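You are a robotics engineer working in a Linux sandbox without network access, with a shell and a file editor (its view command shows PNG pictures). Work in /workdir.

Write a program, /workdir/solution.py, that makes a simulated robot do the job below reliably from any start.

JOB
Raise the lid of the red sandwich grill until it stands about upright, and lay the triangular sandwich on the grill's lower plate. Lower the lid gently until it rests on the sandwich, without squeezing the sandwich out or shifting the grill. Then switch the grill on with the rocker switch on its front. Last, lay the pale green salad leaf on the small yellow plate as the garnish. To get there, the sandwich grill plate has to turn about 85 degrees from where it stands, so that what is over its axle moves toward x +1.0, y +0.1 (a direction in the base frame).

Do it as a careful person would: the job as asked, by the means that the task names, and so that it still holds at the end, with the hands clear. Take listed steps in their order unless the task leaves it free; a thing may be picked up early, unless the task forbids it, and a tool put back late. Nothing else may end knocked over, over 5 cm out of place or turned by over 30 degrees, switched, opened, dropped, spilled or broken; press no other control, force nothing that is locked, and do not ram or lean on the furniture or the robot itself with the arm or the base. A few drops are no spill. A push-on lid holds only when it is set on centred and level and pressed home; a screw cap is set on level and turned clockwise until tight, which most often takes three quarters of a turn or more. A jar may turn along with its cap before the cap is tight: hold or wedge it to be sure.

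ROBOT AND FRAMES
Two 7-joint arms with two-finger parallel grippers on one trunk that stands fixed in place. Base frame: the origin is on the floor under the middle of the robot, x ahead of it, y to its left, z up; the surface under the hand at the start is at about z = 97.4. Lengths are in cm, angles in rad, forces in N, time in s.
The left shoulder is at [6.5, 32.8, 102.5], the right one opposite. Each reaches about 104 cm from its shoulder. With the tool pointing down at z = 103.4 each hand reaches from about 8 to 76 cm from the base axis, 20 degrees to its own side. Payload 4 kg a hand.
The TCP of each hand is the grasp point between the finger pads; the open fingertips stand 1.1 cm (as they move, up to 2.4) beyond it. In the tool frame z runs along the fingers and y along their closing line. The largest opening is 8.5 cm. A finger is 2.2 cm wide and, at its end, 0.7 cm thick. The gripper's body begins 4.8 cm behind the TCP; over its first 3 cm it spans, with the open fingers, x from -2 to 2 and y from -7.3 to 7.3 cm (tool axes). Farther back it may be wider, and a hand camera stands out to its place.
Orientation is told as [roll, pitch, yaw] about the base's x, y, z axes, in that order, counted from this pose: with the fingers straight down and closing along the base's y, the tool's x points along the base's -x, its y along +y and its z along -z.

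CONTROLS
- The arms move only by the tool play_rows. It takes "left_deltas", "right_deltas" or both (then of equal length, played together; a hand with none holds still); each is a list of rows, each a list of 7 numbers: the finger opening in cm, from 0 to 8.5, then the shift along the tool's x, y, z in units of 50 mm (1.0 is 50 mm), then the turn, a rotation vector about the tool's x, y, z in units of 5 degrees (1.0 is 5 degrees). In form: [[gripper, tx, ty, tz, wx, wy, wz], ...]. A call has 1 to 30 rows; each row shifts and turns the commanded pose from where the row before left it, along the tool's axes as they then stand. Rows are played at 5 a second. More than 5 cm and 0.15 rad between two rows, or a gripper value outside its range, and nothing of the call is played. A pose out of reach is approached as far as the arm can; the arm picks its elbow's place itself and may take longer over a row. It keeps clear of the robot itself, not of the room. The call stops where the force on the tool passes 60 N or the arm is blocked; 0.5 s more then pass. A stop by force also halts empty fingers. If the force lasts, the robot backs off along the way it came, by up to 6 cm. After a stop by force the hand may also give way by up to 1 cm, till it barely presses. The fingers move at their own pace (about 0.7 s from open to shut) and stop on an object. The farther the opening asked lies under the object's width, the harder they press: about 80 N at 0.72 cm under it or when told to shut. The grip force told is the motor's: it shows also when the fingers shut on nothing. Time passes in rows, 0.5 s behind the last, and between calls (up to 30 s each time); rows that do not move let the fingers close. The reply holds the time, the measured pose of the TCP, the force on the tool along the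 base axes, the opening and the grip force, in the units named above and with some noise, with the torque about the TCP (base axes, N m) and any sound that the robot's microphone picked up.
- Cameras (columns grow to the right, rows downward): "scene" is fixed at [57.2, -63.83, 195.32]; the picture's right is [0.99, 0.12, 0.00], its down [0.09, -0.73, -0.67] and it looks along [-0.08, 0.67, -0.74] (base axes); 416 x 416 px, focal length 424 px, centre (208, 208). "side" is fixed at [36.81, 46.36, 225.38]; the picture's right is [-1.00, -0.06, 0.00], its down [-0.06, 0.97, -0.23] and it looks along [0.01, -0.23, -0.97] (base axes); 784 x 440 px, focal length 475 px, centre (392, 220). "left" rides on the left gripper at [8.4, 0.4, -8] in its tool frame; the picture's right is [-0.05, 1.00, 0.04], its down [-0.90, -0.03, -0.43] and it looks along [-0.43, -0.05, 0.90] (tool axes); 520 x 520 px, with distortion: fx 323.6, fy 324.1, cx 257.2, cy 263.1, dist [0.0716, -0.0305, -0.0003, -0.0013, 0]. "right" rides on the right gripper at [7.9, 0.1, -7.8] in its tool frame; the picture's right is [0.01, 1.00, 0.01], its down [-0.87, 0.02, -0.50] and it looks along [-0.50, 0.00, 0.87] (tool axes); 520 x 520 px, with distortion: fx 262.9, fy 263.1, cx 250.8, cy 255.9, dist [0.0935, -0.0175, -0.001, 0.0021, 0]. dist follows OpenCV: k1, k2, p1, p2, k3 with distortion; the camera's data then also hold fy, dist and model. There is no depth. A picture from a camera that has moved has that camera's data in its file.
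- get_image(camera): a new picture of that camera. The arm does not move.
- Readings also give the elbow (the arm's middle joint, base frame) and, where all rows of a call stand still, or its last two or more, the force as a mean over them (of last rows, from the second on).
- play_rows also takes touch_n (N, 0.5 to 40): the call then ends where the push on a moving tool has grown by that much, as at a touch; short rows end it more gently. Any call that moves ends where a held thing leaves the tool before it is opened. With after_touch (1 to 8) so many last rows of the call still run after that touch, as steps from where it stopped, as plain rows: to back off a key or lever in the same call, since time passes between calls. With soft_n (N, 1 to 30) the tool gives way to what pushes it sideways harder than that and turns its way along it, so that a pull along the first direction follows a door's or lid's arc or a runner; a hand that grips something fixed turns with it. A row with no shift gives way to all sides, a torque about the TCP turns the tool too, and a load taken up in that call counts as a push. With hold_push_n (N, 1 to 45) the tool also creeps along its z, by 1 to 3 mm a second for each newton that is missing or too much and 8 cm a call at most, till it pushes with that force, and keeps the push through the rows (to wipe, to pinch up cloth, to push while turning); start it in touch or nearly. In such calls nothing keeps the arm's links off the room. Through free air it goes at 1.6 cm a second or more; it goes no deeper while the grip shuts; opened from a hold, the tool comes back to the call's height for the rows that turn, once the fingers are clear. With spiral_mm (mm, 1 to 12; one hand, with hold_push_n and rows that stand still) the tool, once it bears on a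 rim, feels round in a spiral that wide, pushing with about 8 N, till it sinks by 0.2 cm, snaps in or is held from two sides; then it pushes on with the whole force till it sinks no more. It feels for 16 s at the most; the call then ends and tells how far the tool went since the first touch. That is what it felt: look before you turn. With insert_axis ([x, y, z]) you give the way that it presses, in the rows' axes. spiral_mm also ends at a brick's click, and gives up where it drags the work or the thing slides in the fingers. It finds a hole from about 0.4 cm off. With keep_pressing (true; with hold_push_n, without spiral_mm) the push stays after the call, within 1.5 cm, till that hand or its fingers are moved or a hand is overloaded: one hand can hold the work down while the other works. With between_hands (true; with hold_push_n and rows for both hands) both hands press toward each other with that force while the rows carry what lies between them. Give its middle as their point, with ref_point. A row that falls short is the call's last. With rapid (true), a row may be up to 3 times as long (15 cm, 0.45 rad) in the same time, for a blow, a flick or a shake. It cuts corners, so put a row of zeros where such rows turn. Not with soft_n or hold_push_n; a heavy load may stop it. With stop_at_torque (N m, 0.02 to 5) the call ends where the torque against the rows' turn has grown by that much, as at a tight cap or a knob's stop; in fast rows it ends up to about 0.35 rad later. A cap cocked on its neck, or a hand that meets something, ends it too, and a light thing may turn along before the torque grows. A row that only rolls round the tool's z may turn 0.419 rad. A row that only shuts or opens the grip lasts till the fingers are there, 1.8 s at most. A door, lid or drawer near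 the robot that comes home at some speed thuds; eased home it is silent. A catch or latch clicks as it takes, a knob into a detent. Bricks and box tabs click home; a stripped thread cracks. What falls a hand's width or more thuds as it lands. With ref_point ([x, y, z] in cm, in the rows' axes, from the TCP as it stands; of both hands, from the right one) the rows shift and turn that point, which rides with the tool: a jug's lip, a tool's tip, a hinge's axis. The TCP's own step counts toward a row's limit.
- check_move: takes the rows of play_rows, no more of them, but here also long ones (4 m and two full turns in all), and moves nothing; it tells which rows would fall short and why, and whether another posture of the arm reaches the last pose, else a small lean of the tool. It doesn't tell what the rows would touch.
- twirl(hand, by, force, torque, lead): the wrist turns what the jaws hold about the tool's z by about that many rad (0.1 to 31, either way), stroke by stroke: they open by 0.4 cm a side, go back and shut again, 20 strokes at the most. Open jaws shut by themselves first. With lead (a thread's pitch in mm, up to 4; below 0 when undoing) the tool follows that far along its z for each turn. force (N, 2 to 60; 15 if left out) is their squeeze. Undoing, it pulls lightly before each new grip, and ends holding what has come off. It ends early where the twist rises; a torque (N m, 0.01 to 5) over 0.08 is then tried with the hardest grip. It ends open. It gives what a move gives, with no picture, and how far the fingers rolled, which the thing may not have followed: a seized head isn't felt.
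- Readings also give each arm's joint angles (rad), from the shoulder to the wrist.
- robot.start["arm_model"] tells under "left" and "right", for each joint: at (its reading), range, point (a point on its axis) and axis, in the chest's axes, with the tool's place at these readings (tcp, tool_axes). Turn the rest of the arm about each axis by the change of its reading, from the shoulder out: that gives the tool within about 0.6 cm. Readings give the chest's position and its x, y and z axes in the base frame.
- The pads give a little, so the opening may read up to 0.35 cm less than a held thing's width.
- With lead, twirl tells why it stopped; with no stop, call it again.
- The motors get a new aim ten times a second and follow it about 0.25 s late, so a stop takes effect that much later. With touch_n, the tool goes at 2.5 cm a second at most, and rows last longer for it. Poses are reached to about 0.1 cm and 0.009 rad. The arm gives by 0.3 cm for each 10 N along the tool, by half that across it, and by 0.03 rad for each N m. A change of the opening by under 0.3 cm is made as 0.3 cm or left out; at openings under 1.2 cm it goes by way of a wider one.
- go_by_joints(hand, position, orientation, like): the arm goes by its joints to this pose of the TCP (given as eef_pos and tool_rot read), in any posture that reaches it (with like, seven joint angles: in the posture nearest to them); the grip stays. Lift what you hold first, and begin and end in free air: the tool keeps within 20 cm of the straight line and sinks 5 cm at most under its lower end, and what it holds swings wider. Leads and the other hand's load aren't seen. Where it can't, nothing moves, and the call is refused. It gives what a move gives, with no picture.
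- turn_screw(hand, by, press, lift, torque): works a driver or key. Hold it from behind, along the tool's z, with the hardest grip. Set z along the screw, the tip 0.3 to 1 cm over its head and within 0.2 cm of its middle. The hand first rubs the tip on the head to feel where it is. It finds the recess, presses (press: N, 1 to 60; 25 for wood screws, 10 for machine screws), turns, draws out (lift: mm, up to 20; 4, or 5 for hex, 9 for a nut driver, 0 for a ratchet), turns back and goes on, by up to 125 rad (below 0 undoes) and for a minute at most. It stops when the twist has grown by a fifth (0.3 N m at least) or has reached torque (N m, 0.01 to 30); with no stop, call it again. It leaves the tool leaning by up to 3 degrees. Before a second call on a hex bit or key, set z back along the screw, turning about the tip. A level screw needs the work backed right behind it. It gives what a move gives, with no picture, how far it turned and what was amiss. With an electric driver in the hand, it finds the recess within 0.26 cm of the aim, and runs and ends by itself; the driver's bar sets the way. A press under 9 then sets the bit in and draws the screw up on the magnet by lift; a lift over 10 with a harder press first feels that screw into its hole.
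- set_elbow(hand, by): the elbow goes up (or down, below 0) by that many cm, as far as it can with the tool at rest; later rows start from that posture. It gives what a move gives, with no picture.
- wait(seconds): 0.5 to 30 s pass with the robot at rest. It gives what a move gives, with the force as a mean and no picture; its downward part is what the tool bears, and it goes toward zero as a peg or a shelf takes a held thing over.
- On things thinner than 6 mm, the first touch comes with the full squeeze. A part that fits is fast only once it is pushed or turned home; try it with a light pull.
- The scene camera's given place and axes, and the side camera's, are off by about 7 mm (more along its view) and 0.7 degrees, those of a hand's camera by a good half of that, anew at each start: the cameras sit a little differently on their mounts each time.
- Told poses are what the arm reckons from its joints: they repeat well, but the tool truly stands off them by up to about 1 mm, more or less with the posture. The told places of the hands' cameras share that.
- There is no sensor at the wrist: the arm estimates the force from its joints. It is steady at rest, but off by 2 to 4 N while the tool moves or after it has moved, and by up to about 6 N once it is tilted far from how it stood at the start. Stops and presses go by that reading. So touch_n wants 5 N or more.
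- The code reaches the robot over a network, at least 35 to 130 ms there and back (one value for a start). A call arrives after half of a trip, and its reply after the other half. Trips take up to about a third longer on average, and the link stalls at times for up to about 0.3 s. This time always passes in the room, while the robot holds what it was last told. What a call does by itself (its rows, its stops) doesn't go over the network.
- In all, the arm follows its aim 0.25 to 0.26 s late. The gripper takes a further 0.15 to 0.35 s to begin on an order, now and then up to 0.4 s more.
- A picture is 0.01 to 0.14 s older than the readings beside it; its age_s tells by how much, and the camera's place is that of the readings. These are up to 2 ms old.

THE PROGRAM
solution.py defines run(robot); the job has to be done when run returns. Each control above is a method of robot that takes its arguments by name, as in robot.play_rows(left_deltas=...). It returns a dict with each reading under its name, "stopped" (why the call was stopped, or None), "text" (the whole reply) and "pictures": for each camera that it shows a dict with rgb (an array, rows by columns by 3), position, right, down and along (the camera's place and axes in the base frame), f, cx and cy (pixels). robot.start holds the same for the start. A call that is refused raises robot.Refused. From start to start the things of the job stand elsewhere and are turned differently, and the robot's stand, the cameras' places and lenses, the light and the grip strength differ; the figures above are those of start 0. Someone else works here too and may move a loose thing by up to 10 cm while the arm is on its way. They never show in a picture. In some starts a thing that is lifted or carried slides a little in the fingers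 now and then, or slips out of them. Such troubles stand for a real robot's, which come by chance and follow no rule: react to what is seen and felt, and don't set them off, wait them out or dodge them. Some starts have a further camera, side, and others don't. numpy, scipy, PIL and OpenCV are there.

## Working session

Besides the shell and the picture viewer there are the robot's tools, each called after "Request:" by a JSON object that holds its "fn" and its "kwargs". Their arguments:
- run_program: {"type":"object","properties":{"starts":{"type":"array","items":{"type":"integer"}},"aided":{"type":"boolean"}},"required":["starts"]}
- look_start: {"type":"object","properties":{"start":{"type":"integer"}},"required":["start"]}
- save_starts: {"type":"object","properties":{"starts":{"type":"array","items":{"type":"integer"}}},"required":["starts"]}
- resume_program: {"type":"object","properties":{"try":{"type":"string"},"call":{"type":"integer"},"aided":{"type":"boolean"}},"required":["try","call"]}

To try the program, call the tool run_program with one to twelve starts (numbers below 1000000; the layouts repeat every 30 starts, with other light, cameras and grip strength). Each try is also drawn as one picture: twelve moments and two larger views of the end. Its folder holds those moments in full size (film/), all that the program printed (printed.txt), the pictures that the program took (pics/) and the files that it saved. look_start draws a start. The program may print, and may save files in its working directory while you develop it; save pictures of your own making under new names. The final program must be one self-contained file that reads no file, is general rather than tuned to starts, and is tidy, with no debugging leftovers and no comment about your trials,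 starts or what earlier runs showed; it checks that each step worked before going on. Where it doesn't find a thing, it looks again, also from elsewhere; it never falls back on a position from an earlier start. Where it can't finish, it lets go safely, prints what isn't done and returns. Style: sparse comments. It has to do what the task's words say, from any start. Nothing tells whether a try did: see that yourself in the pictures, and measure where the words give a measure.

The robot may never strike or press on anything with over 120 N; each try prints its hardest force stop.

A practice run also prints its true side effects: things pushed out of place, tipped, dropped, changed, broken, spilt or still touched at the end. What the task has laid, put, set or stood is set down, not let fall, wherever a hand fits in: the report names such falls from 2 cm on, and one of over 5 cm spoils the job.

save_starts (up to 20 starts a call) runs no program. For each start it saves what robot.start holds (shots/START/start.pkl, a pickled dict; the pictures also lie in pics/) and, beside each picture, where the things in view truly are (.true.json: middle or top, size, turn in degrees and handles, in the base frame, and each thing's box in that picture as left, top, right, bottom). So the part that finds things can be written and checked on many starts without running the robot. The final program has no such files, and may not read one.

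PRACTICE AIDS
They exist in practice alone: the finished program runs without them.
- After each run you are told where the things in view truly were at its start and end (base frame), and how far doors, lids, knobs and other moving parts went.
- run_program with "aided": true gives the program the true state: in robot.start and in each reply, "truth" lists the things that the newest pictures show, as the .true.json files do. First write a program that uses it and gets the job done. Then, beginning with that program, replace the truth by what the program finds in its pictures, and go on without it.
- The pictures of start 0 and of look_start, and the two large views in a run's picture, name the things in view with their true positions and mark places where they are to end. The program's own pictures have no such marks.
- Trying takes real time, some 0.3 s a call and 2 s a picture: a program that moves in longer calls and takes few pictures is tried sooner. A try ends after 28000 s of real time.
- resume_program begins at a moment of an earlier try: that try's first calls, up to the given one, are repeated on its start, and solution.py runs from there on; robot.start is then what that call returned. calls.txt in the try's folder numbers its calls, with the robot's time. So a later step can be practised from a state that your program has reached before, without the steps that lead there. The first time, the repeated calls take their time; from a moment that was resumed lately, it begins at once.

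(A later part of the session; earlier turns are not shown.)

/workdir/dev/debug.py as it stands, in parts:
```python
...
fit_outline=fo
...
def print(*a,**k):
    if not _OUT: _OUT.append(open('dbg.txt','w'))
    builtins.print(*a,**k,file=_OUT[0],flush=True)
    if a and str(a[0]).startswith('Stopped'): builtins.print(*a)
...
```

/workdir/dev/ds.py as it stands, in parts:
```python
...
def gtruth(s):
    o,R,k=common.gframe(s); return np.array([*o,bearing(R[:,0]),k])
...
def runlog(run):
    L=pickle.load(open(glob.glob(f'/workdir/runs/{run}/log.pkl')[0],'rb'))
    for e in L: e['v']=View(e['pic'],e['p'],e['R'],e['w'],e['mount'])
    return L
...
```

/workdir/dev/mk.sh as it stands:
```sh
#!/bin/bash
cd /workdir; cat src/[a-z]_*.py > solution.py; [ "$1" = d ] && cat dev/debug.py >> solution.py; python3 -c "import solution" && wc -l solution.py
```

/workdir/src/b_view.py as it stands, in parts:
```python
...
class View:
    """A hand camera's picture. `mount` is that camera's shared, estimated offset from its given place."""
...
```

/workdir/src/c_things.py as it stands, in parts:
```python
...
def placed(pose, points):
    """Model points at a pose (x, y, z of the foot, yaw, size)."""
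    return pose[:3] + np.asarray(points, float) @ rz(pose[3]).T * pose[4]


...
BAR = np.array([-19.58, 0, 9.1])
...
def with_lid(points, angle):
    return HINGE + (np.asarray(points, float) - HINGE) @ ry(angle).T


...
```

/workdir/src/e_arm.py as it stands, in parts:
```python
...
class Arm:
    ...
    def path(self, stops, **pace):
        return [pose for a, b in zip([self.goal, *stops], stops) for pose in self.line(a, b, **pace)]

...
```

```bash
cd /workdir/dev; cat > c6.py <<'E'
from ds import *
for r in ['023_start9','023_start28','023_start1']:
    L=runlog(r)[:5]; g=gtruth(int(r.split('start')[-1]))
    print(r,[round(e['pic'].get('age_s',0),2) for e in L])
    for drop in (None,0,1,2,3,4):
        m=L[3]['mount'].copy(); V=[View(e['pic'],e['p'],e['R'],e['w'],m) for i,e in enumerate(L) if i!=drop]
        p,mt,_=fit_outline(V,View.redness,grill_shape,L[3]['grill'],[3,3,3,8,.08,.01],(12,6,6,3,3),True)
        print('  ',drop,f"d{p[:3]-g[:3]} k{100*(p[4]-g[4]):.1f} m{mt:.2f}",m*[1,1,1,57,57,57])
E
python3 c6.py
```

```text
023_start9 [0.04, 0.05, 0.03, 0.03, 0.04]
   None d[-0.1  -0.09  0.46] k0.4 m0.94 [-0.23 -0.13  0.77 -0.08  0.07  0.21]
   0 d[-0.12 -0.11  0.48] k0.4 m0.94 [-0.24 -0.11  0.73 -0.05  0.08  0.23]
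   1 d[-0.11 -0.08  0.48] k0.6 m0.94 [-0.2  -0.09  0.66 -0.06  0.05  0.23]
   2 d[-0.17 -0.06  0.55] k0.2 m0.98 [-0.24 -0.03  0.78  0.01  0.08  0.19]
   3 d[-0.13 -0.08  0.51] k0.3 m0.89 [-0.15 -0.14  0.8  -0.11 -0.    0.17]
   4 d[-0.11 -0.11  0.49] k0.7 m0.98 [-0.29 -0.1   0.6  -0.05  0.13  0.11]
023_start28 [0.13, 0.14, 0.14, 0.11, 0.14]
   None d[ 0.23 -0.08 -0.31] k1.5 m0.98 [-0.16  0.31 -0.46 -0.12  0.03 -0.16]
   0 d[ 0.47 -0.08 -0.5 ] k1.8 m0.97 [-0.17  0.32 -0.25 -0.02 -0.06 -0.22]
   1 d[ 0.33 -0.07 -0.46] k1.4 m0.98 [-0.19  0.28 -0.27 -0.06  0.1  -0.31]
   2 d[-0.03 -0.06 -0.09] k0.9 m0.99 [-0.03  0.36 -0.36 -0.2  -0.18  0.06]
   3 d[-0.01 -0.06  0.15] k1.2 m0.98 [-0.04  0.32 -0.78 -0.2  -0.04 -0.23]
   4 d[ 0.25 -0.09 -0.38] k1.7 m0.97 [-0.07  0.3  -0.47 -0.1  -0.06 -0.02]
023_start1 [0.06, 0.03, 0.03, 0.04, 0.05]
   None d[ 0.06  0.02 -0.11] k0.6 m0.98 [-0.51 -0.51 -0.44  0.09  0.02  0.3 ]
   0 d[ 0.11  0.03 -0.17] k0.6 m0.99 [-0.48 -0.52 -0.35  0.11 -0.04  0.29]
   1 d[ 0.08  0.03 -0.15] k0.5 m0.98 [-0.52 -0.49 -0.37  0.14  0.04  0.27]
   2 d[ 0.03  0.02 -0.08] k0.5 m0.98 [-0.5  -0.5  -0.44  0.09 -0.    0.31]
   3 d[ 0.05  0.02 -0.08] k0.6 m0.98 [-0.49 -0.5  -0.46  0.11 -0.    0.29]
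   4 d[ 0.03  0.03 -0.09] k-0.0 m0.98 [-0.52 -0.52 -0.18  0.07  0.03  0.22]
```

```bash
cd /workdir/dev; cat > c5.py <<'E'
from ds import *
for r in ['023_start1','023_start9','023_start28','019_start8','019_start24','022_start6','014_start10']:
    L=runlog(r)[:6]; g=gtruth(int(r.split('start')[-1])); out=[]
    for zs in (3,0.02):
        m=L[5]['mount'].copy(); V=[View(e['pic'],e['p'],e['R'],e['w'],m) for e in L[:5]]
        guess=L[5]['site'].copy()
        if zs<1: guess[2]=g[2]
        p,mt,_=fit_outline(V,View.redness,grill_shape,guess,[3,3,zs,8,.08,.01],(16,12,6,3),True)
        e=lambda a:((placed(p,with_lid(BAR,a))-placed(g,with_lid(BAR,a)))[[0,2]])
        out.append(f"d{p[:3]-g[:3]} k{100*(p[4]-g[4]):.1f} m{mt:.2f} mz{m[2]:.2f} bar0{e(0)} bar90{e(90)}")
    print(r[9:],' | '.join(out).replace('  ',' '))
E
python3 c5.py; cd ..; grep 'feel_counter.*SHORT' runs/023_start9/dbg.txt | cut -c1-80; grep 'plan_press' runs/023_start9/dbg.txt | cut -c1-80; python3 -c "
import sys; sys.path.insert(0,'dev')
from ds import *
for s in (1,9,28,29): L=runlog(f'023_start{s}'); print(s,L[5]['site'][2]-gtruth(s)[2],L[-1]['site'][2]-gtruth(s)[2])"
```

```text
1 d[ 0.07 0.02 -0.12] k0.6 m0.98 mz-0.42 bar0[-0.05 -0.07] bar90[0.16 0.12] | d[-0.01 0.02 -0. ] k0.6 m0.98 mz-0.57 bar0[-0.13 0.05] bar90[0.08 0.24]
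9 d[-0.12 -0.07 0.46] k-0.1 m0.98 mz1.05 bar0[-0.1  0.45] bar90[-0.13 0.43] | d[ 0.23 -0.09 0.01] k0.7 m0.97 mz1.16 bar0[0.11 0.07] bar90[0.33 0.27]
28 d[ 0.28 -0.1 -0.37] k1.6 m0.96 mz-0.39 bar0[-0.03 -0.23] bar90[0.5 0.24] | d[ 0.01 -0.08 -0. ] k1.5 m0.97 mz-0.82 bar0[-0.29 0.14] bar90[0.23 0.61]
8 d[ 0.16 -0.05 -0.24] k-0.4 m0.99 mz-0.84 bar0[ 0.24 -0.28] bar90[ 0.1 -0.41] | d[-0.02 -0.04 -0. ] k-0.6 m0.99 mz-1.04 bar0[ 0.09 -0.06] bar90[-0.09 -0.23]
24 d[-0.26 -0.12 -0.14] k0.3 m0.99 mz-0.07 bar0[-0.31 -0.11] bar90[-0.22 -0.01] | d[-0.37 -0.13 -0. ] k0.3 m0.99 mz-0.23 bar0[-0.42 0.03] bar90[-0.33 0.12]
6 d[-0.18 -0.03 0.14] k0.3 m0.99 mz-0.24 bar0[-0.23 0.16] bar90[-0.14 0.24] | d[-0.09 -0.03 0. ] k0.3 m0.99 mz-0.11 bar0[-0.15 0.03] bar90[-0.05 0.13]
10 d[-0.03 0.18 0.21] k0.1 m0.99 mz0.19 bar0[-0.04 0.21] bar90[-0.02 0.23] | d[0.13 0.17 0. ] k0.2 m0.98 mz0.40 bar0[0.1 0.02] bar90[0.15 0.06]
 214 r feel_counter<switch_on<_ru SHORT [51.75 -4.27 89.6 ] e [0. 0. 0.] w0.0/66
* plan_press (array([52.  , -5.43, 90.78]), 'tilt50 head47 tw147', np.float64(6.
* plan_press (array([52.  , -5.43, 90.78]), 'tilt50 head47 tw147', np.float64(6.
* plan_press (array([51.67, -4.12, 90.46]), 'tilt55 head7 tw127', np.float64(1.9
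* plan_press (array([51.67, -4.12, 90.46]), 'tilt55 head7 tw127', np.float64(1.9
1 -0.10616338227153221 -0.17221164237967912
9 0.4517538158646204 0.045554286298354896
28 -0.32556882315972757 0.047729288915959955
29 -0.02661177083319899 -0.010732503751995637
```

```bash
cd /workdir; dev/mk.sh d; python3 dev/smoke.py
```

```text
1346 solution.py
Stopped: the leaf did not get onto the plate. Not done: laying the leaf on the plate.
calls 168
```

Request:
{"fn": "run_program", "kwargs": {"starts": [41,42,43,44,45,46,47,48], "aided": true}}

```text
start 41: the program ran to its end; ended at 233 s after 132 calls; force stops 0; side effects: none; picture: runs/024_start41/film.png
truly, at the start (base frame, cm): sandwich grill plate middle [64.2, 15.8, 106.3], turned to -0.0 degrees (shut 0.0, open 100.0); sandwich middle [31.6, 32.0, 98.9], turned 11.0 degrees; sandwich grill switch middle [53.6, 2.9, 99.5], turned to -7.0 degrees (shut -7.0, open 7.0); endive leaf middle [33.1, -0.6, 97.2], turned 2.0 degrees; used plate middle [43.4, -16.9, 97.6], turned -76.0 degrees; rice cup middle [50.8, -39.1, 101.0], turned -82.0 degrees; toaster oven temperature dial middle [50.0, 47.9, 116.8], turned to 0.0 degrees (shut 0.0, open 270.0); toaster oven timer dial middle [50.0, 47.9, 106.4], turned to 0.0 degrees (shut 0.0, open 270.0); rice cooker heat dial middle [57.1, -25.3, 102.0], turned to 210.0 degrees (shut 210.0, open 0.0); can cupboard drawer middle [47.0, 31.3, 81.3], slid to 0.0 (shut 0.0, open 43.0); popping corn cup middle [59.8, -54.5, 101.0], turned -39.0 degrees; rice cooker lid middle [70.7, -23.8, 119.2], turned -84.0 degrees; rice cooker middle [70.7, -23.8, 106.6], turned -84.0 degrees; sandwich grill middle [66.6, 16.0, 100.1], turned -84.0 degrees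; bread roll middle [34.7, 69.7, 99.0]; toaster oven door middle [49.0, 71.2, 111.7], turned to -0.0 degrees (shut 0.0, open 88.0)
truly, at the end (base frame, cm): sandwich grill plate middle [65.1, 15.9, 109.4], turned to 12.2 degrees (shut 0.0, open 100.0); sandwich middle [62.4, 16.4, 104.8]; sandwich grill switch middle [53.7, 2.9, 99.4], turned to 7.0 degrees (shut -7.0, open 7.0); endive leaf middle [43.3, -16.3, 98.0], turned 4.0 degrees; used plate middle [43.4, -16.9, 97.6], turned -76.0 degrees; toaster oven temperature dial middle [50.0, 47.9, 116.8], turned to 0.0 degrees (shut 0.0, open 270.0); rice cup middle [50.8, -39.1, 101.0], turned -82.0 degrees; toaster oven timer dial middle [50.0, 47.9, 106.4], turned to 0.0 degrees (shut 0.0, open 270.0); rice cooker heat dial middle [57.1, -25.3, 102.0], turned to 210.0 degrees (shut 210.0, open 0.0); rice cooker lid middle [70.7, -23.8, 119.2], turned -84.0 degrees; rice cooker middle [70.7, -23.8, 106.6], turned -84.0 degrees; sandwich grill middle [66.7, 16.0, 100.1], turned -84.0 degrees; popping corn cup middle [59.8, -54.5, 101.0], turned -39.0 degrees; can cupboard drawer middle [47.0, 31.3, 81.3], slid to 0.0 (shut 0.0, open 43.0); toaster oven door middle [49.0, 71.2, 111.7], turned to -0.0 degrees (shut 0.0, open 88.0)
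truly, parts that move: sandwich grill plate turns from 0 (shut) to 100 (open) degrees: -0 at the start, -0 to 100 on the way, 12.2 at the end; sandwich grill switch turns from -7 (shut) to 7 (open) degrees: -7 at the start, -7 to 7 on the way, 7 at the end; toaster oven temperature dial turns from 0 (shut) to 270 (open) degrees: 0 at the start, 0 to 0 on the way, 0 at the end; toaster oven timer dial turns from 0 (shut) to 270 (open) degrees: 0 at the start, 0 to 0 on the way, 0 at the end; rice cooker heat dial turns from 210 (shut) to 0 (open) degrees: 210 at the start, 210 to 210 on the way, 210 at the end; can cupboard drawer slides from 0 (shut) to 430 (open) mm: 0 at the start, 0 to 0 on the way, 0 at the end; toaster oven door turns from 0 (shut) to 88 (open) degrees: -0 at the start, -0 to -0 on the way, -0 at the end

start 42: the program ran to its end; ended at 252 s after 130 calls; force stops 0; side effects: none; picture: runs/024_start42/film.png
truly, at the start (base frame, cm): sandwich grill plate middle [64.6, 18.7, 97.4], turned to -0.0 degrees (shut 0.0, open 100.0); sandwich middle [44.6, 38.6, 90.5], turned 99.0 degrees; endive leaf middle [40.0, 16.0, 89.0], turned 164.0 degrees; used plate middle [42.5, -18.0, 89.3], turned -75.0 degrees; rice cup middle [44.9, -35.9, 92.5], turned -118.0 degrees; toaster oven temperature dial middle [53.0, 49.0, 107.0], turned to 0.0 degrees (shut 0.0, open 270.0); toaster oven timer dial middle [53.0, 49.0, 97.4], turned to 0.0 degrees (shut 0.0, open 270.0); popping corn cup middle [54.3, -36.2, 92.5], turned -92.0 degrees; rice cooker heat dial middle [56.1, -18.8, 93.4], turned to 210.0 degrees (shut 210.0, open 0.0); rice cooker lid middle [68.7, -18.0, 109.2], turned -87.0 degrees; sandwich grill middle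 [66.8, 18.9, 91.6], turned -87.0 degrees; popcorn bowl middle [57.8, -59.2, 92.4], turned -35.0 degrees; rice cooker middle [68.7, -18.0, 97.6], turned -87.0 degrees; can cupboard drawer middle [49.4, 33.9, 74.3], slid to 0.0 (shut 0.0, open 39.6); toaster oven door middle [53.1, 70.5, 102.3], turned to -0.0 degrees (shut 0.0, open 88.0)
truly, at the end (base frame, cm): sandwich grill plate middle [65.3, 18.8, 100.1], turned to 11.9 degrees (shut 0.0, open 100.0); sandwich middle [64.1, 20.0, 95.8]; sandwich grill switch middle [54.2, 7.4, 91.0], turned to 7.0 degrees (shut -7.0, open 7.0); endive leaf middle [42.2, -17.6, 89.7], turned 14.0 degrees; used plate middle [42.5, -18.0, 89.3], turned -75.0 degrees; toaster oven temperature dial middle [53.0, 49.0, 107.0], turned to 0.0 degrees (shut 0.0, open 270.0); rice cup middle [44.9, -35.9, 92.5], turned -118.0 degrees; toaster oven timer dial middle [53.0, 49.0, 97.4], turned to 0.0 degrees (shut 0.0, open 270.0); popping corn cup middle [54.3, -36.2, 92.5], turned -92.0 degrees; rice cooker heat dial middle [56.1, -18.8, 93.4], turned to 210.0 degrees (shut 210.0, open 0.0); rice cooker lid middle [68.7, -18.0, 109.2], turned -87.0 degrees; rice cooker middle [68.7, -18.0, 97.6], turned -87.0 degrees; sandwich grill middle [66.8, 18.9, 91.6], turned -87.0 degrees
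truly, parts that move: sandwich grill plate turns from 0 (shut) to 100 (open) degrees: -0 at the start, -0 to 100 on the way, 11.9 at the end; toaster oven temperature dial turns from 0 (shut) to 270 (open) degrees: 0 at the start, 0 to 0 on the way, 0 at the end; toaster oven timer dial turns from 0 (shut) to 270 (open) degrees: 0 at the start, 0 to 0 on the way, 0 at the end; rice cooker heat dial turns from 210 (shut) to 0 (open) degrees: 210 at the start, 210 to 210 on the way, 210 at the end; can cupboard drawer slides from 0 (shut) to 396 (open) mm: 0 at the start, 0 to 0 on the way, 0 at the end; toaster oven door turns from 0 (shut) to 88 (open) degrees: -0 at the start, -0 to -0 on the way, -0 at the end; sandwich grill switch turns from -7 (shut) to 7 (open) degrees: -7 at the start, -7 to 7 on the way, 7 at the end; pan cupboard drawer slides from 0 (shut) to 396 (open) mm: 0 at the start, 0 to 0 on the way, 0 at the end

start 43: the program ran to its end; ended at 224 s after 128 calls; force stops 0; side effects: none; picture: runs/024_start43/film.png
truly, at the start (base frame, cm): sandwich grill plate middle [67.5, 5.8, 103.9], turned to -0.0 degrees (shut 0.0, open 100.0); sandwich middle [45.6, 12.7, 96.7], turned 67.0 degrees; sandwich grill switch middle [55.2, -5.0, 97.2], turned to -7.0 degrees (shut -7.0, open 7.0); endive leaf middle [40.2, -3.3, 95.0], turned -91.0 degrees; used plate middle [43.8, -25.0, 95.3], turned 13.0 degrees; rice cup middle [37.3, -44.7, 98.7], turned -33.0 degrees; rice cooker heat dial middle [54.3, -32.9, 99.7], turned to 210.0 degrees (shut 210.0, open 0.0); toaster oven temperature dial middle [58.6, 39.2, 114.2], turned to 0.0 degrees (shut 0.0, open 270.0); toaster oven timer dial middle [58.6, 39.2, 104.0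], turned to 0.0 degrees (shut 0.0, open 270.0); rice cooker lid middle [67.8, -33.5, 116.6], turned -93.0 degrees; rice cooker middle [67.8, -33.5, 104.2], turned -93.0 degrees; popping corn cup middle [49.4, -60.0, 98.7], turned -146.0 degrees; bread roll middle [50.5, 60.8, 96.8]; toaster oven door middle [61.1, 61.9, 109.2], turned to -0.0 degrees (shut 0.0, open 88.0); can cupboard drawer middle [53.2, 23.6, 79.3], slid to 0.0 (shut 0.0, open 42.2)
truly, at the end (base frame, cm): sandwich grill plate middle [68.3, 5.8, 107.0], turned to 12.5 degrees (shut 0.0, open 100.0); sandwich middle [67.4, 4.6, 102.3]; sandwich grill switch middle [55.2, -5.0, 97.2], turned to 7.0 degrees (shut -7.0, open 7.0); endive leaf middle [44.1, -24.9, 95.8], turned -122.0 degrees; used plate middle [43.8, -25.0, 95.3], turned 13.0 degrees; toaster oven temperature dial middle [58.6, 39.2, 114.2], turned to 0.0 degrees (shut 0.0, open 270.0); rice cooker heat dial middle [54.3, -32.9, 99.7], turned to 210.0 degrees (shut 210.0, open 0.0); rice cup middle [37.3, -44.7, 98.7], turned -33.0 degrees; toaster oven timer dial middle [58.6, 39.2, 104.0], turned to 0.0 degrees (shut 0.0, open 270.0); rice cooker lid middle [67.8, -33.5, 116.6], turned -93.0 degrees; rice cooker middle [67.8, -33.5, 104.2], turned -93.0 degrees; popping corn cup middle [49.4, -60.0, 98.7], turned -146.0 degrees; toaster oven door middle [61.1, 61.9, 109.2], turned to -0.0 degrees (shut 0.0, open 88.0); bread roll middle [50.4, 60.6, 97.1], turned -114.0 degrees
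truly, parts that move: sandwich grill plate turns from 0 (shut) to 100 (open) degrees: -0 at the start, -0 to 100 on the way, 12.5 at the end; sandwich grill switch turns from -7 (shut) to 7 (open) degrees: -7 at the start, -7 to 7 on the way, 7 at the end; rice cooker heat dial turns from 210 (shut) to 0 (open) degrees: 210 at the start, 210 to 210 on the way, 210 at the end; toaster oven temperature dial turns from 0 (shut) to 270 (open) degrees: 0 at the start, 0 to 0 on the way, 0 at the end; toaster oven timer dial turns from 0 (shut) to 270 (open) degrees: 0 at the start, 0 to 0 on the way, 0 at the end; toaster oven door turns from 0 (shut) to 88 (open) degrees: -0 at the start, -0 to -0 on the way, -0 at the end; can cupboard drawer slides from 0 (shut) to 422 (open) mm: 0 at the start, 0 to 0 on the way, 0 at the end

start 44: the program ran to its end; ended at 222 s after 123 calls; force stops 0; side effects: none; picture: runs/024_start44/film.png
truly, at the start (base frame, cm): sandwich grill plate middle [62.3, 7.4, 105.0], turned to -0.0 degrees (shut 0.0, open 100.0); sandwich middle [44.4, 33.7, 97.7], turned -109.0 degrees; sandwich grill switch middle [50.4, -3.9, 98.3], turned to -7.0 degrees (shut -7.0, open 7.0); endive leaf middle [33.6, 12.2, 96.0], turned -53.0 degrees; used plate middle [38.3, -23.4, 96.3], turned -179.0 degrees; toaster oven temperature dial middle [52.1, 40.5, 115.3], turned to 0.0 degrees (shut 0.0, open 270.0); toaster oven timer dial middle [52.1, 40.5, 105.1], turned to 0.0 degrees (shut 0.0, open 270.0); rice cooker heat dial middle [50.6, -31.9, 100.8], turned to 210.0 degrees (shut 210.0, open 0.0); rice cup middle [33.1, -44.6, 99.8], turned -80.0 degrees; rice cooker lid middle [64.1, -32.0, 117.7], turned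 -90.0 degrees; rice cooker middle [64.1, -32.0, 105.2], turned -90.0 degrees; popping corn cup middle [45.3, -58.0, 99.8], turned -113.0 degrees; toaster oven door middle [53.7, 63.2, 110.2], turned to -0.0 degrees (shut 0.0, open 88.0); can cupboard drawer middle [47.3, 24.6, 80.4], slid to 0.0 (shut 0.0, open 42.2); bread roll middle [42.7, 65.4, 97.8]; sandwich grill middle [64.7, 7.4, 98.9], turned -90.0 degrees
truly, at the end (base frame, cm): sandwich grill plate middle [63.0, 7.4, 108.0], turned to 12.0 degrees (shut 0.0, open 100.0); sandwich middle [60.6, 8.1, 103.5]; sandwich grill switch middle [50.4, -3.9, 98.2], turned to 7.0 degrees (shut -7.0, open 7.0); endive leaf middle [38.4, -23.4, 96.8], turned -53.0 degrees; used plate middle [38.3, -23.4, 96.3], turned -179.0 degrees; toaster oven temperature dial middle [52.1, 40.5, 115.3], turned to 0.0 degrees (shut 0.0, open 270.0); toaster oven timer dial middle [52.1, 40.5, 105.1], turned to 0.0 degrees (shut 0.0, open 270.0); rice cooker heat dial middle [50.6, -31.9, 100.8], turned to 210.0 degrees (shut 210.0, open 0.0); rice cooker lid middle [64.1, -32.0, 117.7], turned -90.0 degrees; rice cup middle [33.1, -44.6, 99.8], turned -80.0 degrees; rice cooker middle [64.1, -32.0, 105.2], turned -90.0 degrees; popping corn cup middle [45.3, -58.0, 99.8], turned -113.0 degrees; toaster oven door middle [53.7, 63.2, 110.2], turned to -0.0 degrees (shut 0.0, open 88.0); sandwich grill middle [64.7, 7.4, 98.9], turned -90.0 degrees; can cupboard drawer middle [47.3, 24.6, 80.4], slid to 0.0 (shut 0.0, open 42.2); bread roll middle [42.8, 65.4, 98.2], turned -49.0 degrees
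truly, parts that move: sandwich grill plate turns from 0 (shut) to 100 (open) degrees: -0 at the start, -0 to 100 on the way, 12 at the end; sandwich grill switch turns from -7 (shut) to 7 (open) degrees: -7 at the start, -7 to 7 on the way, 7 at the end; toaster oven temperature dial turns from 0 (shut) to 270 (open) degrees: 0 at the start, 0 to 0 on the way, 0 at the end; toaster oven timer dial turns from 0 (shut) to 270 (open) degrees: 0 at the start, 0 to 0 on the way, 0 at the end; rice cooker heat dial turns from 210 (shut) to 0 (open) degrees: 210 at the start, 210 to 210 on the way, 210 at the end; toaster oven door turns from 0 (shut) to 88 (open) degrees: -0 at the start, -0 to -0 on the way, -0 at the end; can cupboard drawer slides from 0 (shut) to 422 (open) mm: 0 at the start, 0 to 0 on the way, 0 at the end

start 45: the program ran to its end; ended at 240 s after 129 calls; force stops 0; side effects: none; picture: runs/024_start45/film.png
truly, at the start (base frame, cm): sandwich grill plate middle [62.7, 12.7, 97.0], turned to -0.0 degrees (shut 0.0, open 100.0); sandwich middle [34.1, 38.8, 90.3], turned -106.0 degrees; sandwich grill switch middle [53.2, 1.0, 90.8], turned to -7.0 degrees (shut -7.0, open 7.0); endive leaf middle [31.4, 0.7, 88.8], turned 10.0 degrees; used plate middle [45.2, -17.0, 89.1], turned -151.0 degrees; toaster oven temperature dial middle [49.6, 41.8, 106.5], turned to 0.0 degrees (shut 0.0, open 270.0); toaster oven timer dial middle [49.6, 41.8, 97.1], turned to 0.0 degrees (shut 0.0, open 270.0); rice cup middle [51.8, -40.2, 92.2], turned -94.0 degrees; rice cooker heat dial middle [56.6, -24.6, 93.1], turned to 210.0 degrees (shut 210.0, open 0.0); toaster oven door middle [48.4, 62.9, 101.9], turned to -0.0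 degrees (shut 0.0, open 88.0); rice cooker lid middle [69.0, -23.1, 108.7], turned -83.0 degrees; bread roll middle [38.7, 59.0, 90.4]; popping corn cup middle [61.6, -45.9, 92.2], turned -132.0 degrees; rice cooker middle [69.0, -23.1, 97.2], turned -83.0 degrees; sandwich grill middle [64.9, 13.0, 91.4], turned -83.0 degrees; can cupboard drawer middle [47.0, 26.7, 74.3], slid to 0.0 (shut 0.0, open 39.0)
truly, at the end (base frame, cm): sandwich grill plate middle [63.4, 12.8, 99.8], turned to 11.9 degrees (shut 0.0, open 100.0); sandwich middle [62.8, 11.6, 95.5]; sandwich grill switch middle [53.2, 1.0, 90.8], turned to 7.0 degrees (shut -7.0, open 7.0); endive leaf middle [45.0, -16.4, 89.5], turned 8.0 degrees; used plate middle [45.2, -17.0, 89.1], turned -151.0 degrees; toaster oven temperature dial middle [49.6, 41.8, 106.5], turned to 0.0 degrees (shut 0.0, open 270.0); toaster oven timer dial middle [49.6, 41.8, 97.1], turned to 0.0 degrees (shut 0.0, open 270.0); rice cooker heat dial middle [56.6, -24.6, 93.1], turned to 210.0 degrees (shut 210.0, open 0.0); rice cup middle [51.8, -40.2, 92.2], turned -94.0 degrees; rice cooker lid middle [69.0, -23.1, 108.7], turned -83.0 degrees; toaster oven door middle [48.4, 62.9, 101.9], turned to -0.0 degrees (shut 0.0, open 88.0); rice cooker middle [69.0, -23.1, 97.2], turned -83.0 degrees; popping corn cup middle [61.6, -45.9, 92.2], turned -132.0 degrees; bread roll middle [38.8, 58.9, 90.7], turned -70.0 degrees; sandwich grill middle [64.9, 13.0, 91.4], turned -83.0 degrees
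truly, parts that move: sandwich grill plate turns from 0 (shut) to 100 (open) degrees: -0 at the start, -0 to 100 on the way, 11.9 at the end; sandwich grill switch turns from -7 (shut) to 7 (open) degrees: -7 at the start, -7 to 7 on the way, 7 at the end; toaster oven temperature dial turns from 0 (shut) to 270 (open) degrees: 0 at the start, 0 to 0 on the way, 0 at the end; toaster oven timer dial turns from 0 (shut) to 270 (open) degrees: 0 at the start, 0 to 0 on the way, 0 at the end; rice cooker heat dial turns from 210 (shut) to 0 (open) degrees: 210 at the start, 210 to 210 on the way, 210 at the end; toaster oven door turns from 0 (shut) to 88 (open) degrees: -0 at the start, -0 to -0 on the way, -0 at the end; can cupboard drawer slides from 0 (shut) to 390 (open) mm: 0 at the start, 0 to 0 on the way, 0 at the end

start 46: the program ran to its end; ended at 257 s after 164 calls; force stops 0; side effects: none; picture: runs/024_start46/film.png
truly, at the start (base frame, cm): sandwich grill plate middle [62.0, 9.1, 106.8], turned to -0.0 degrees (shut 0.0, open 100.0); sandwich middle [38.3, 38.2, 99.3], turned 176.0 degrees; sandwich grill switch middle [50.5, -3.2, 99.9], turned to -7.0 degrees (shut -7.0, open 7.0); endive leaf middle [36.7, -0.5, 97.6], turned -34.0 degrees; used plate middle [35.6, -20.3, 98.0], turned 2.0 degrees; toaster oven temperature dial middle [49.7, 42.4, 117.4], turned to 0.0 degrees (shut 0.0, open 270.0); toaster oven timer dial middle [49.7, 42.4, 106.9], turned to 0.0 degrees (shut 0.0, open 270.0); rice cooker heat dial middle [52.4, -31.8, 102.5], turned to 210.0 degrees (shut 210.0, open 0.0); rice cup middle [35.1, -49.5, 101.5], turned -74.0 degrees; rice cooker lid middle [66.2, -31.1, 119.8], turned -87.0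 degrees; rice cooker middle [66.2, -31.1, 107.0], turned -87.0 degrees; bread roll middle [34.5, 62.9, 99.4]; can cupboard drawer middle [45.6, 25.9, 81.6], slid to 0.0 (shut 0.0, open 43.3); toaster oven door middle [50.0, 65.8, 112.2], turned to -0.0 degrees (shut 0.0, open 88.0); sandwich grill middle [64.5, 9.3, 100.5], turned -87.0 degrees
truly, at the end (base frame, cm): sandwich grill plate middle [63.1, 9.2, 110.0], turned to 12.6 degrees (shut 0.0, open 100.0); sandwich middle [61.5, 10.4, 105.2]; sandwich grill switch middle [50.8, -3.2, 99.9], turned to 7.0 degrees (shut -7.0, open 7.0); endive leaf middle [35.3, -19.9, 98.4], turned -22.0 degrees; used plate middle [35.6, -20.3, 98.0], turned 2.0 degrees; toaster oven temperature dial middle [49.7, 42.4, 117.4], turned to 0.0 degrees (shut 0.0, open 270.0); toaster oven timer dial middle [49.7, 42.4, 106.9], turned to 0.0 degrees (shut 0.0, open 270.0); rice cooker heat dial middle [52.4, -31.8, 102.5], turned to 210.0 degrees (shut 210.0, open 0.0); rice cooker lid middle [66.2, -31.1, 119.8], turned -87.0 degrees; rice cup middle [35.1, -49.5, 101.5], turned -74.0 degrees; rice cooker middle [66.2, -31.1, 107.0], turned -87.0 degrees; popping corn cup middle [48.1, -60.8, 101.5], turned -68.0 degrees; toaster oven door middle [50.0, 65.8, 112.2], turned to -0.0 degrees (shut 0.0, open 88.0); sandwich grill middle [64.6, 9.3, 100.5], turned -87.0 degrees; bread roll middle [34.5, 62.8, 99.8], turned -110.0 degrees; can cupboard drawer middle [45.6, 25.9, 81.6], slid to 0.0 (shut 0.0, open 43.3)
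truly, parts that move: sandwich grill plate turns from 0 (shut) to 100 (open) degrees: -0 at the start, -0 to 100 on the way, 12.6 at the end; sandwich grill switch turns from -7 (shut) to 7 (open) degrees: -7 at the start, -7 to 7 on the way, 7 at the end; toaster oven temperature dial turns from 0 (shut) to 270 (open) degrees: 0 at the start, 0 to 0 on the way, 0 at the end; toaster oven timer dial turns from 0 (shut) to 270 (open) degrees: 0 at the start, 0 to 0 on the way, 0 at the end; rice cooker heat dial turns from 210 (shut) to 0 (open) degrees: 210 at the start, 210 to 210 on the way, 210 at the end; can cupboard drawer slides from 0 (shut) to 433 (open) mm: 0 at the start, 0 to 0 on the way, 0 at the end; toaster oven door turns from 0 (shut) to 88 (open) degrees: -0 at the start, -0 to -0 on the way, -0 at the end

start 47: the program ran to its end; ended at 328 s after 218 calls; force stops 0; side effects: none; picture: runs/024_start47/film.png
truly, at the start (base frame, cm): sandwich grill plate middle [62.2, 14.6, 96.2], turned to -0.0 degrees (shut 0.0, open 100.0); sandwich middle [36.5, 45.6, 89.5], turned -20.0 degrees; sandwich grill switch middle [52.2, 3.1, 90.0], turned to -7.0 degrees (shut -7.0, open 7.0); endive leaf middle [44.1, 9.2, 87.9], turned 28.0 degrees; used plate middle [42.4, -15.1, 88.2], turned 84.0 degrees; toaster oven temperature dial middle [49.8, 44.2, 105.8], turned to 0.0 degrees (shut 0.0, open 270.0); toaster oven timer dial middle [49.8, 44.2, 96.3], turned to 0.0 degrees (shut 0.0, open 270.0); rice cup middle [46.9, -39.9, 91.4], turned -61.0 degrees; rice cooker heat dial middle [54.9, -22.8, 92.3], turned to 210.0 degrees (shut 210.0, open 0.0); rice cooker lid middle [67.4, -21.6, 108.0], turned -85.0 degrees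; popping corn cup middle [62.1, -45.0, 91.4], turned -45.0 degrees; toaster oven door middle [49.3, 65.4, 101.1], turned to -0.0 degrees (shut 0.0, open 88.0); bread roll middle [32.7, 61.9, 89.6]; rice cooker middle [67.4, -21.6, 96.4], turned -85.0 degrees; sandwich grill middle [64.4, 14.8, 90.5], turned -85.0 degrees; can cupboard drawer middle [46.8, 29.1, 73.4], slid to 0.0 (shut 0.0, open 39.2)
truly, at the end (base frame, cm): sandwich grill plate middle [63.3, 15.7, 98.8], turned to 11.2 degrees (shut 0.0, open 100.0); sandwich middle [61.4, 13.1, 94.8]; sandwich grill switch middle [53.0, 3.8, 89.9], turned to 7.0 degrees (shut -7.0, open 7.0); endive leaf middle [44.1, 9.2, 87.9], turned 28.0 degrees; used plate middle [42.4, -15.1, 88.2], turned 84.0 degrees; toaster oven temperature dial middle [49.8, 44.2, 105.8], turned to 0.0 degrees (shut 0.0, open 270.0); toaster oven timer dial middle [49.8, 44.2, 96.3], turned to 0.0 degrees (shut 0.0, open 270.0); rice cup middle [46.9, -39.9, 91.4], turned -61.0 degrees; rice cooker lid middle [67.4, -21.6, 108.0], turned -85.0 degrees; rice cooker heat dial middle [54.9, -22.8, 92.3], turned to 210.0 degrees (shut 210.0, open 0.0); rice cooker middle [67.4, -21.6, 96.4], turned -85.0 degrees; popping corn cup middle [62.1, -45.0, 91.4], turned -45.0 degrees; toaster oven door middle [49.3, 65.4, 101.1], turned to -0.0 degrees (shut 0.0, open 88.0); sandwich grill middle [64.9, 15.9, 90.5], turned -83.0 degrees
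truly, parts that move: sandwich grill plate turns from 0 (shut) to 100 (open) degrees: -0 at the start, -0 to 100 on the way, 11.2 at the end; sandwich grill switch turns from -7 (shut) to 7 (open) degrees: -7 at the start, -7 to 7 on the way, 7 at the end; toaster oven temperature dial turns from 0 (shut) to 270 (open) degrees: 0 at the start, 0 to 0 on the way, 0 at the end; toaster oven timer dial turns from 0 (shut) to 270 (open) degrees: 0 at the start, 0 to 0 on the way, 0 at the end; rice cooker heat dial turns from 210 (shut) to 0 (open) degrees: 210 at the start, 210 to 210 on the way, 210 at the end; toaster oven door turns from 0 (shut) to 88 (open) degrees: -0 at the start, -0 to -0 on the way, -0 at the end; can cupboard drawer slides from 0 (shut) to 392 (open) mm: 0 at the start, 0 to 0 on the way, 0 at the end
Stopped: the grill's lamp did not come on. Not done: switching the grill on, laying the leaf on the plate.

start 48: the program ran to its end; ended at 250 s after 135 calls; force stops 0; side effects: none; picture: runs/024_start48/film.png
truly, at the start (base frame, cm): sandwich grill plate middle [62.9, 8.4, 104.6], turned to -0.0 degrees (shut 0.0, open 100.0); sandwich middle [47.1, 40.0, 97.2], turned -158.0 degrees; sandwich grill switch middle [50.6, -2.5, 97.8], turned to -7.0 degrees (shut -7.0, open 7.0); endive leaf middle [33.1, 8.4, 95.6], turned -123.0 degrees; used plate middle [35.7, -25.2, 95.9], turned -156.0 degrees; rice cooker heat dial middle [49.7, -30.5, 100.3], turned to 210.0 degrees (shut 210.0, open 0.0); rice cup middle [40.6, -45.0, 99.3], turned -67.0 degrees; toaster oven temperature dial middle [54.1, 42.0, 114.9], turned to 0.0 degrees (shut 0.0, open 270.0); toaster oven timer dial middle [54.1, 42.0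, 104.6], turned to 0.0 degrees (shut 0.0, open 270.0); rice cooker lid middle [63.2, -31.2, 117.2], turned -93.0 degrees; rice cooker middle [63.2, -31.2, 104.8], turned -93.0 degrees; popping corn cup middle [53.2, -59.4, 99.3], turned -124.0 degrees; can cupboard drawer middle [48.6, 26.2, 79.8], slid to 0.0 (shut 0.0, open 42.4); toaster oven door middle [56.6, 64.7, 109.8], turned to -0.0 degrees (shut 0.0, open 88.0); sandwich grill middle [65.3, 8.3, 98.4], turned -93.0 degrees; bread roll middle [43.8, 72.1, 97.3]
truly, at the end (base frame, cm): sandwich grill plate middle [63.8, 8.4, 107.6], turned to 12.4 degrees (shut 0.0, open 100.0); sandwich middle [61.8, 9.6, 103.0]; sandwich grill switch middle [50.7, -2.5, 97.7], turned to 7.0 degrees (shut -7.0, open 7.0); endive leaf middle [35.6, -25.0, 96.3], turned 21.0 degrees; used plate middle [35.7, -25.2, 95.9], turned -156.0 degrees; toaster oven temperature dial middle [54.1, 42.0, 114.9], turned to 0.0 degrees (shut 0.0, open 270.0); rice cooker heat dial middle [49.7, -30.5, 100.3], turned to 210.0 degrees (shut 210.0, open 0.0); rice cooker lid middle [63.2, -31.2, 117.2], turned -93.0 degrees; toaster oven timer dial middle [54.1, 42.0, 104.6], turned to 0.0 degrees (shut 0.0, open 270.0); rice cup middle [40.6, -45.0, 99.3], turned -67.0 degrees; rice cooker middle [63.2, -31.2, 104.8], turned -93.0 degrees; popping corn cup middle [53.2, -59.4, 99.3], turned -124.0 degrees; toaster oven door middle [56.6, 64.7, 109.8], turned to -0.0 degrees (shut 0.0, open 88.0); sandwich grill middle [65.4, 8.3, 98.4], turned -93.0 degrees; can cupboard drawer middle [48.6, 26.2, 79.8], slid to 0.0 (shut 0.0, open 42.4)
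truly, parts that move: sandwich grill plate turns from 0 (shut) to 100 (open) degrees: -0 at the start, -0 to 100 on the way, 12.4 at the end; sandwich grill switch turns from -7 (shut) to 7 (open) degrees: -7 at the start, -7 to 7 on the way, 7 at the end; rice cooker heat dial turns from 210 (shut) to 0 (open) degrees: 210 at the start, 210 to 210 on the way, 210 at the end; toaster oven temperature dial turns from 0 (shut) to 270 (open) degrees: 0 at the start, 0 to 0 on the way, 0 at the end; toaster oven timer dial turns from 0 (shut) to 270 (open) degrees: 0 at the start, 0 to 0 on the way, 0 at the end; can cupboard drawer slides from 0 (shut) to 424 (open) mm: 0 at the start, 0 to 0 on the way, 0 at the end; toaster oven door turns from 0 (shut) to 88 (open) degrees: -0 at the start, -0 to -0 on the way, -0 at the end
```

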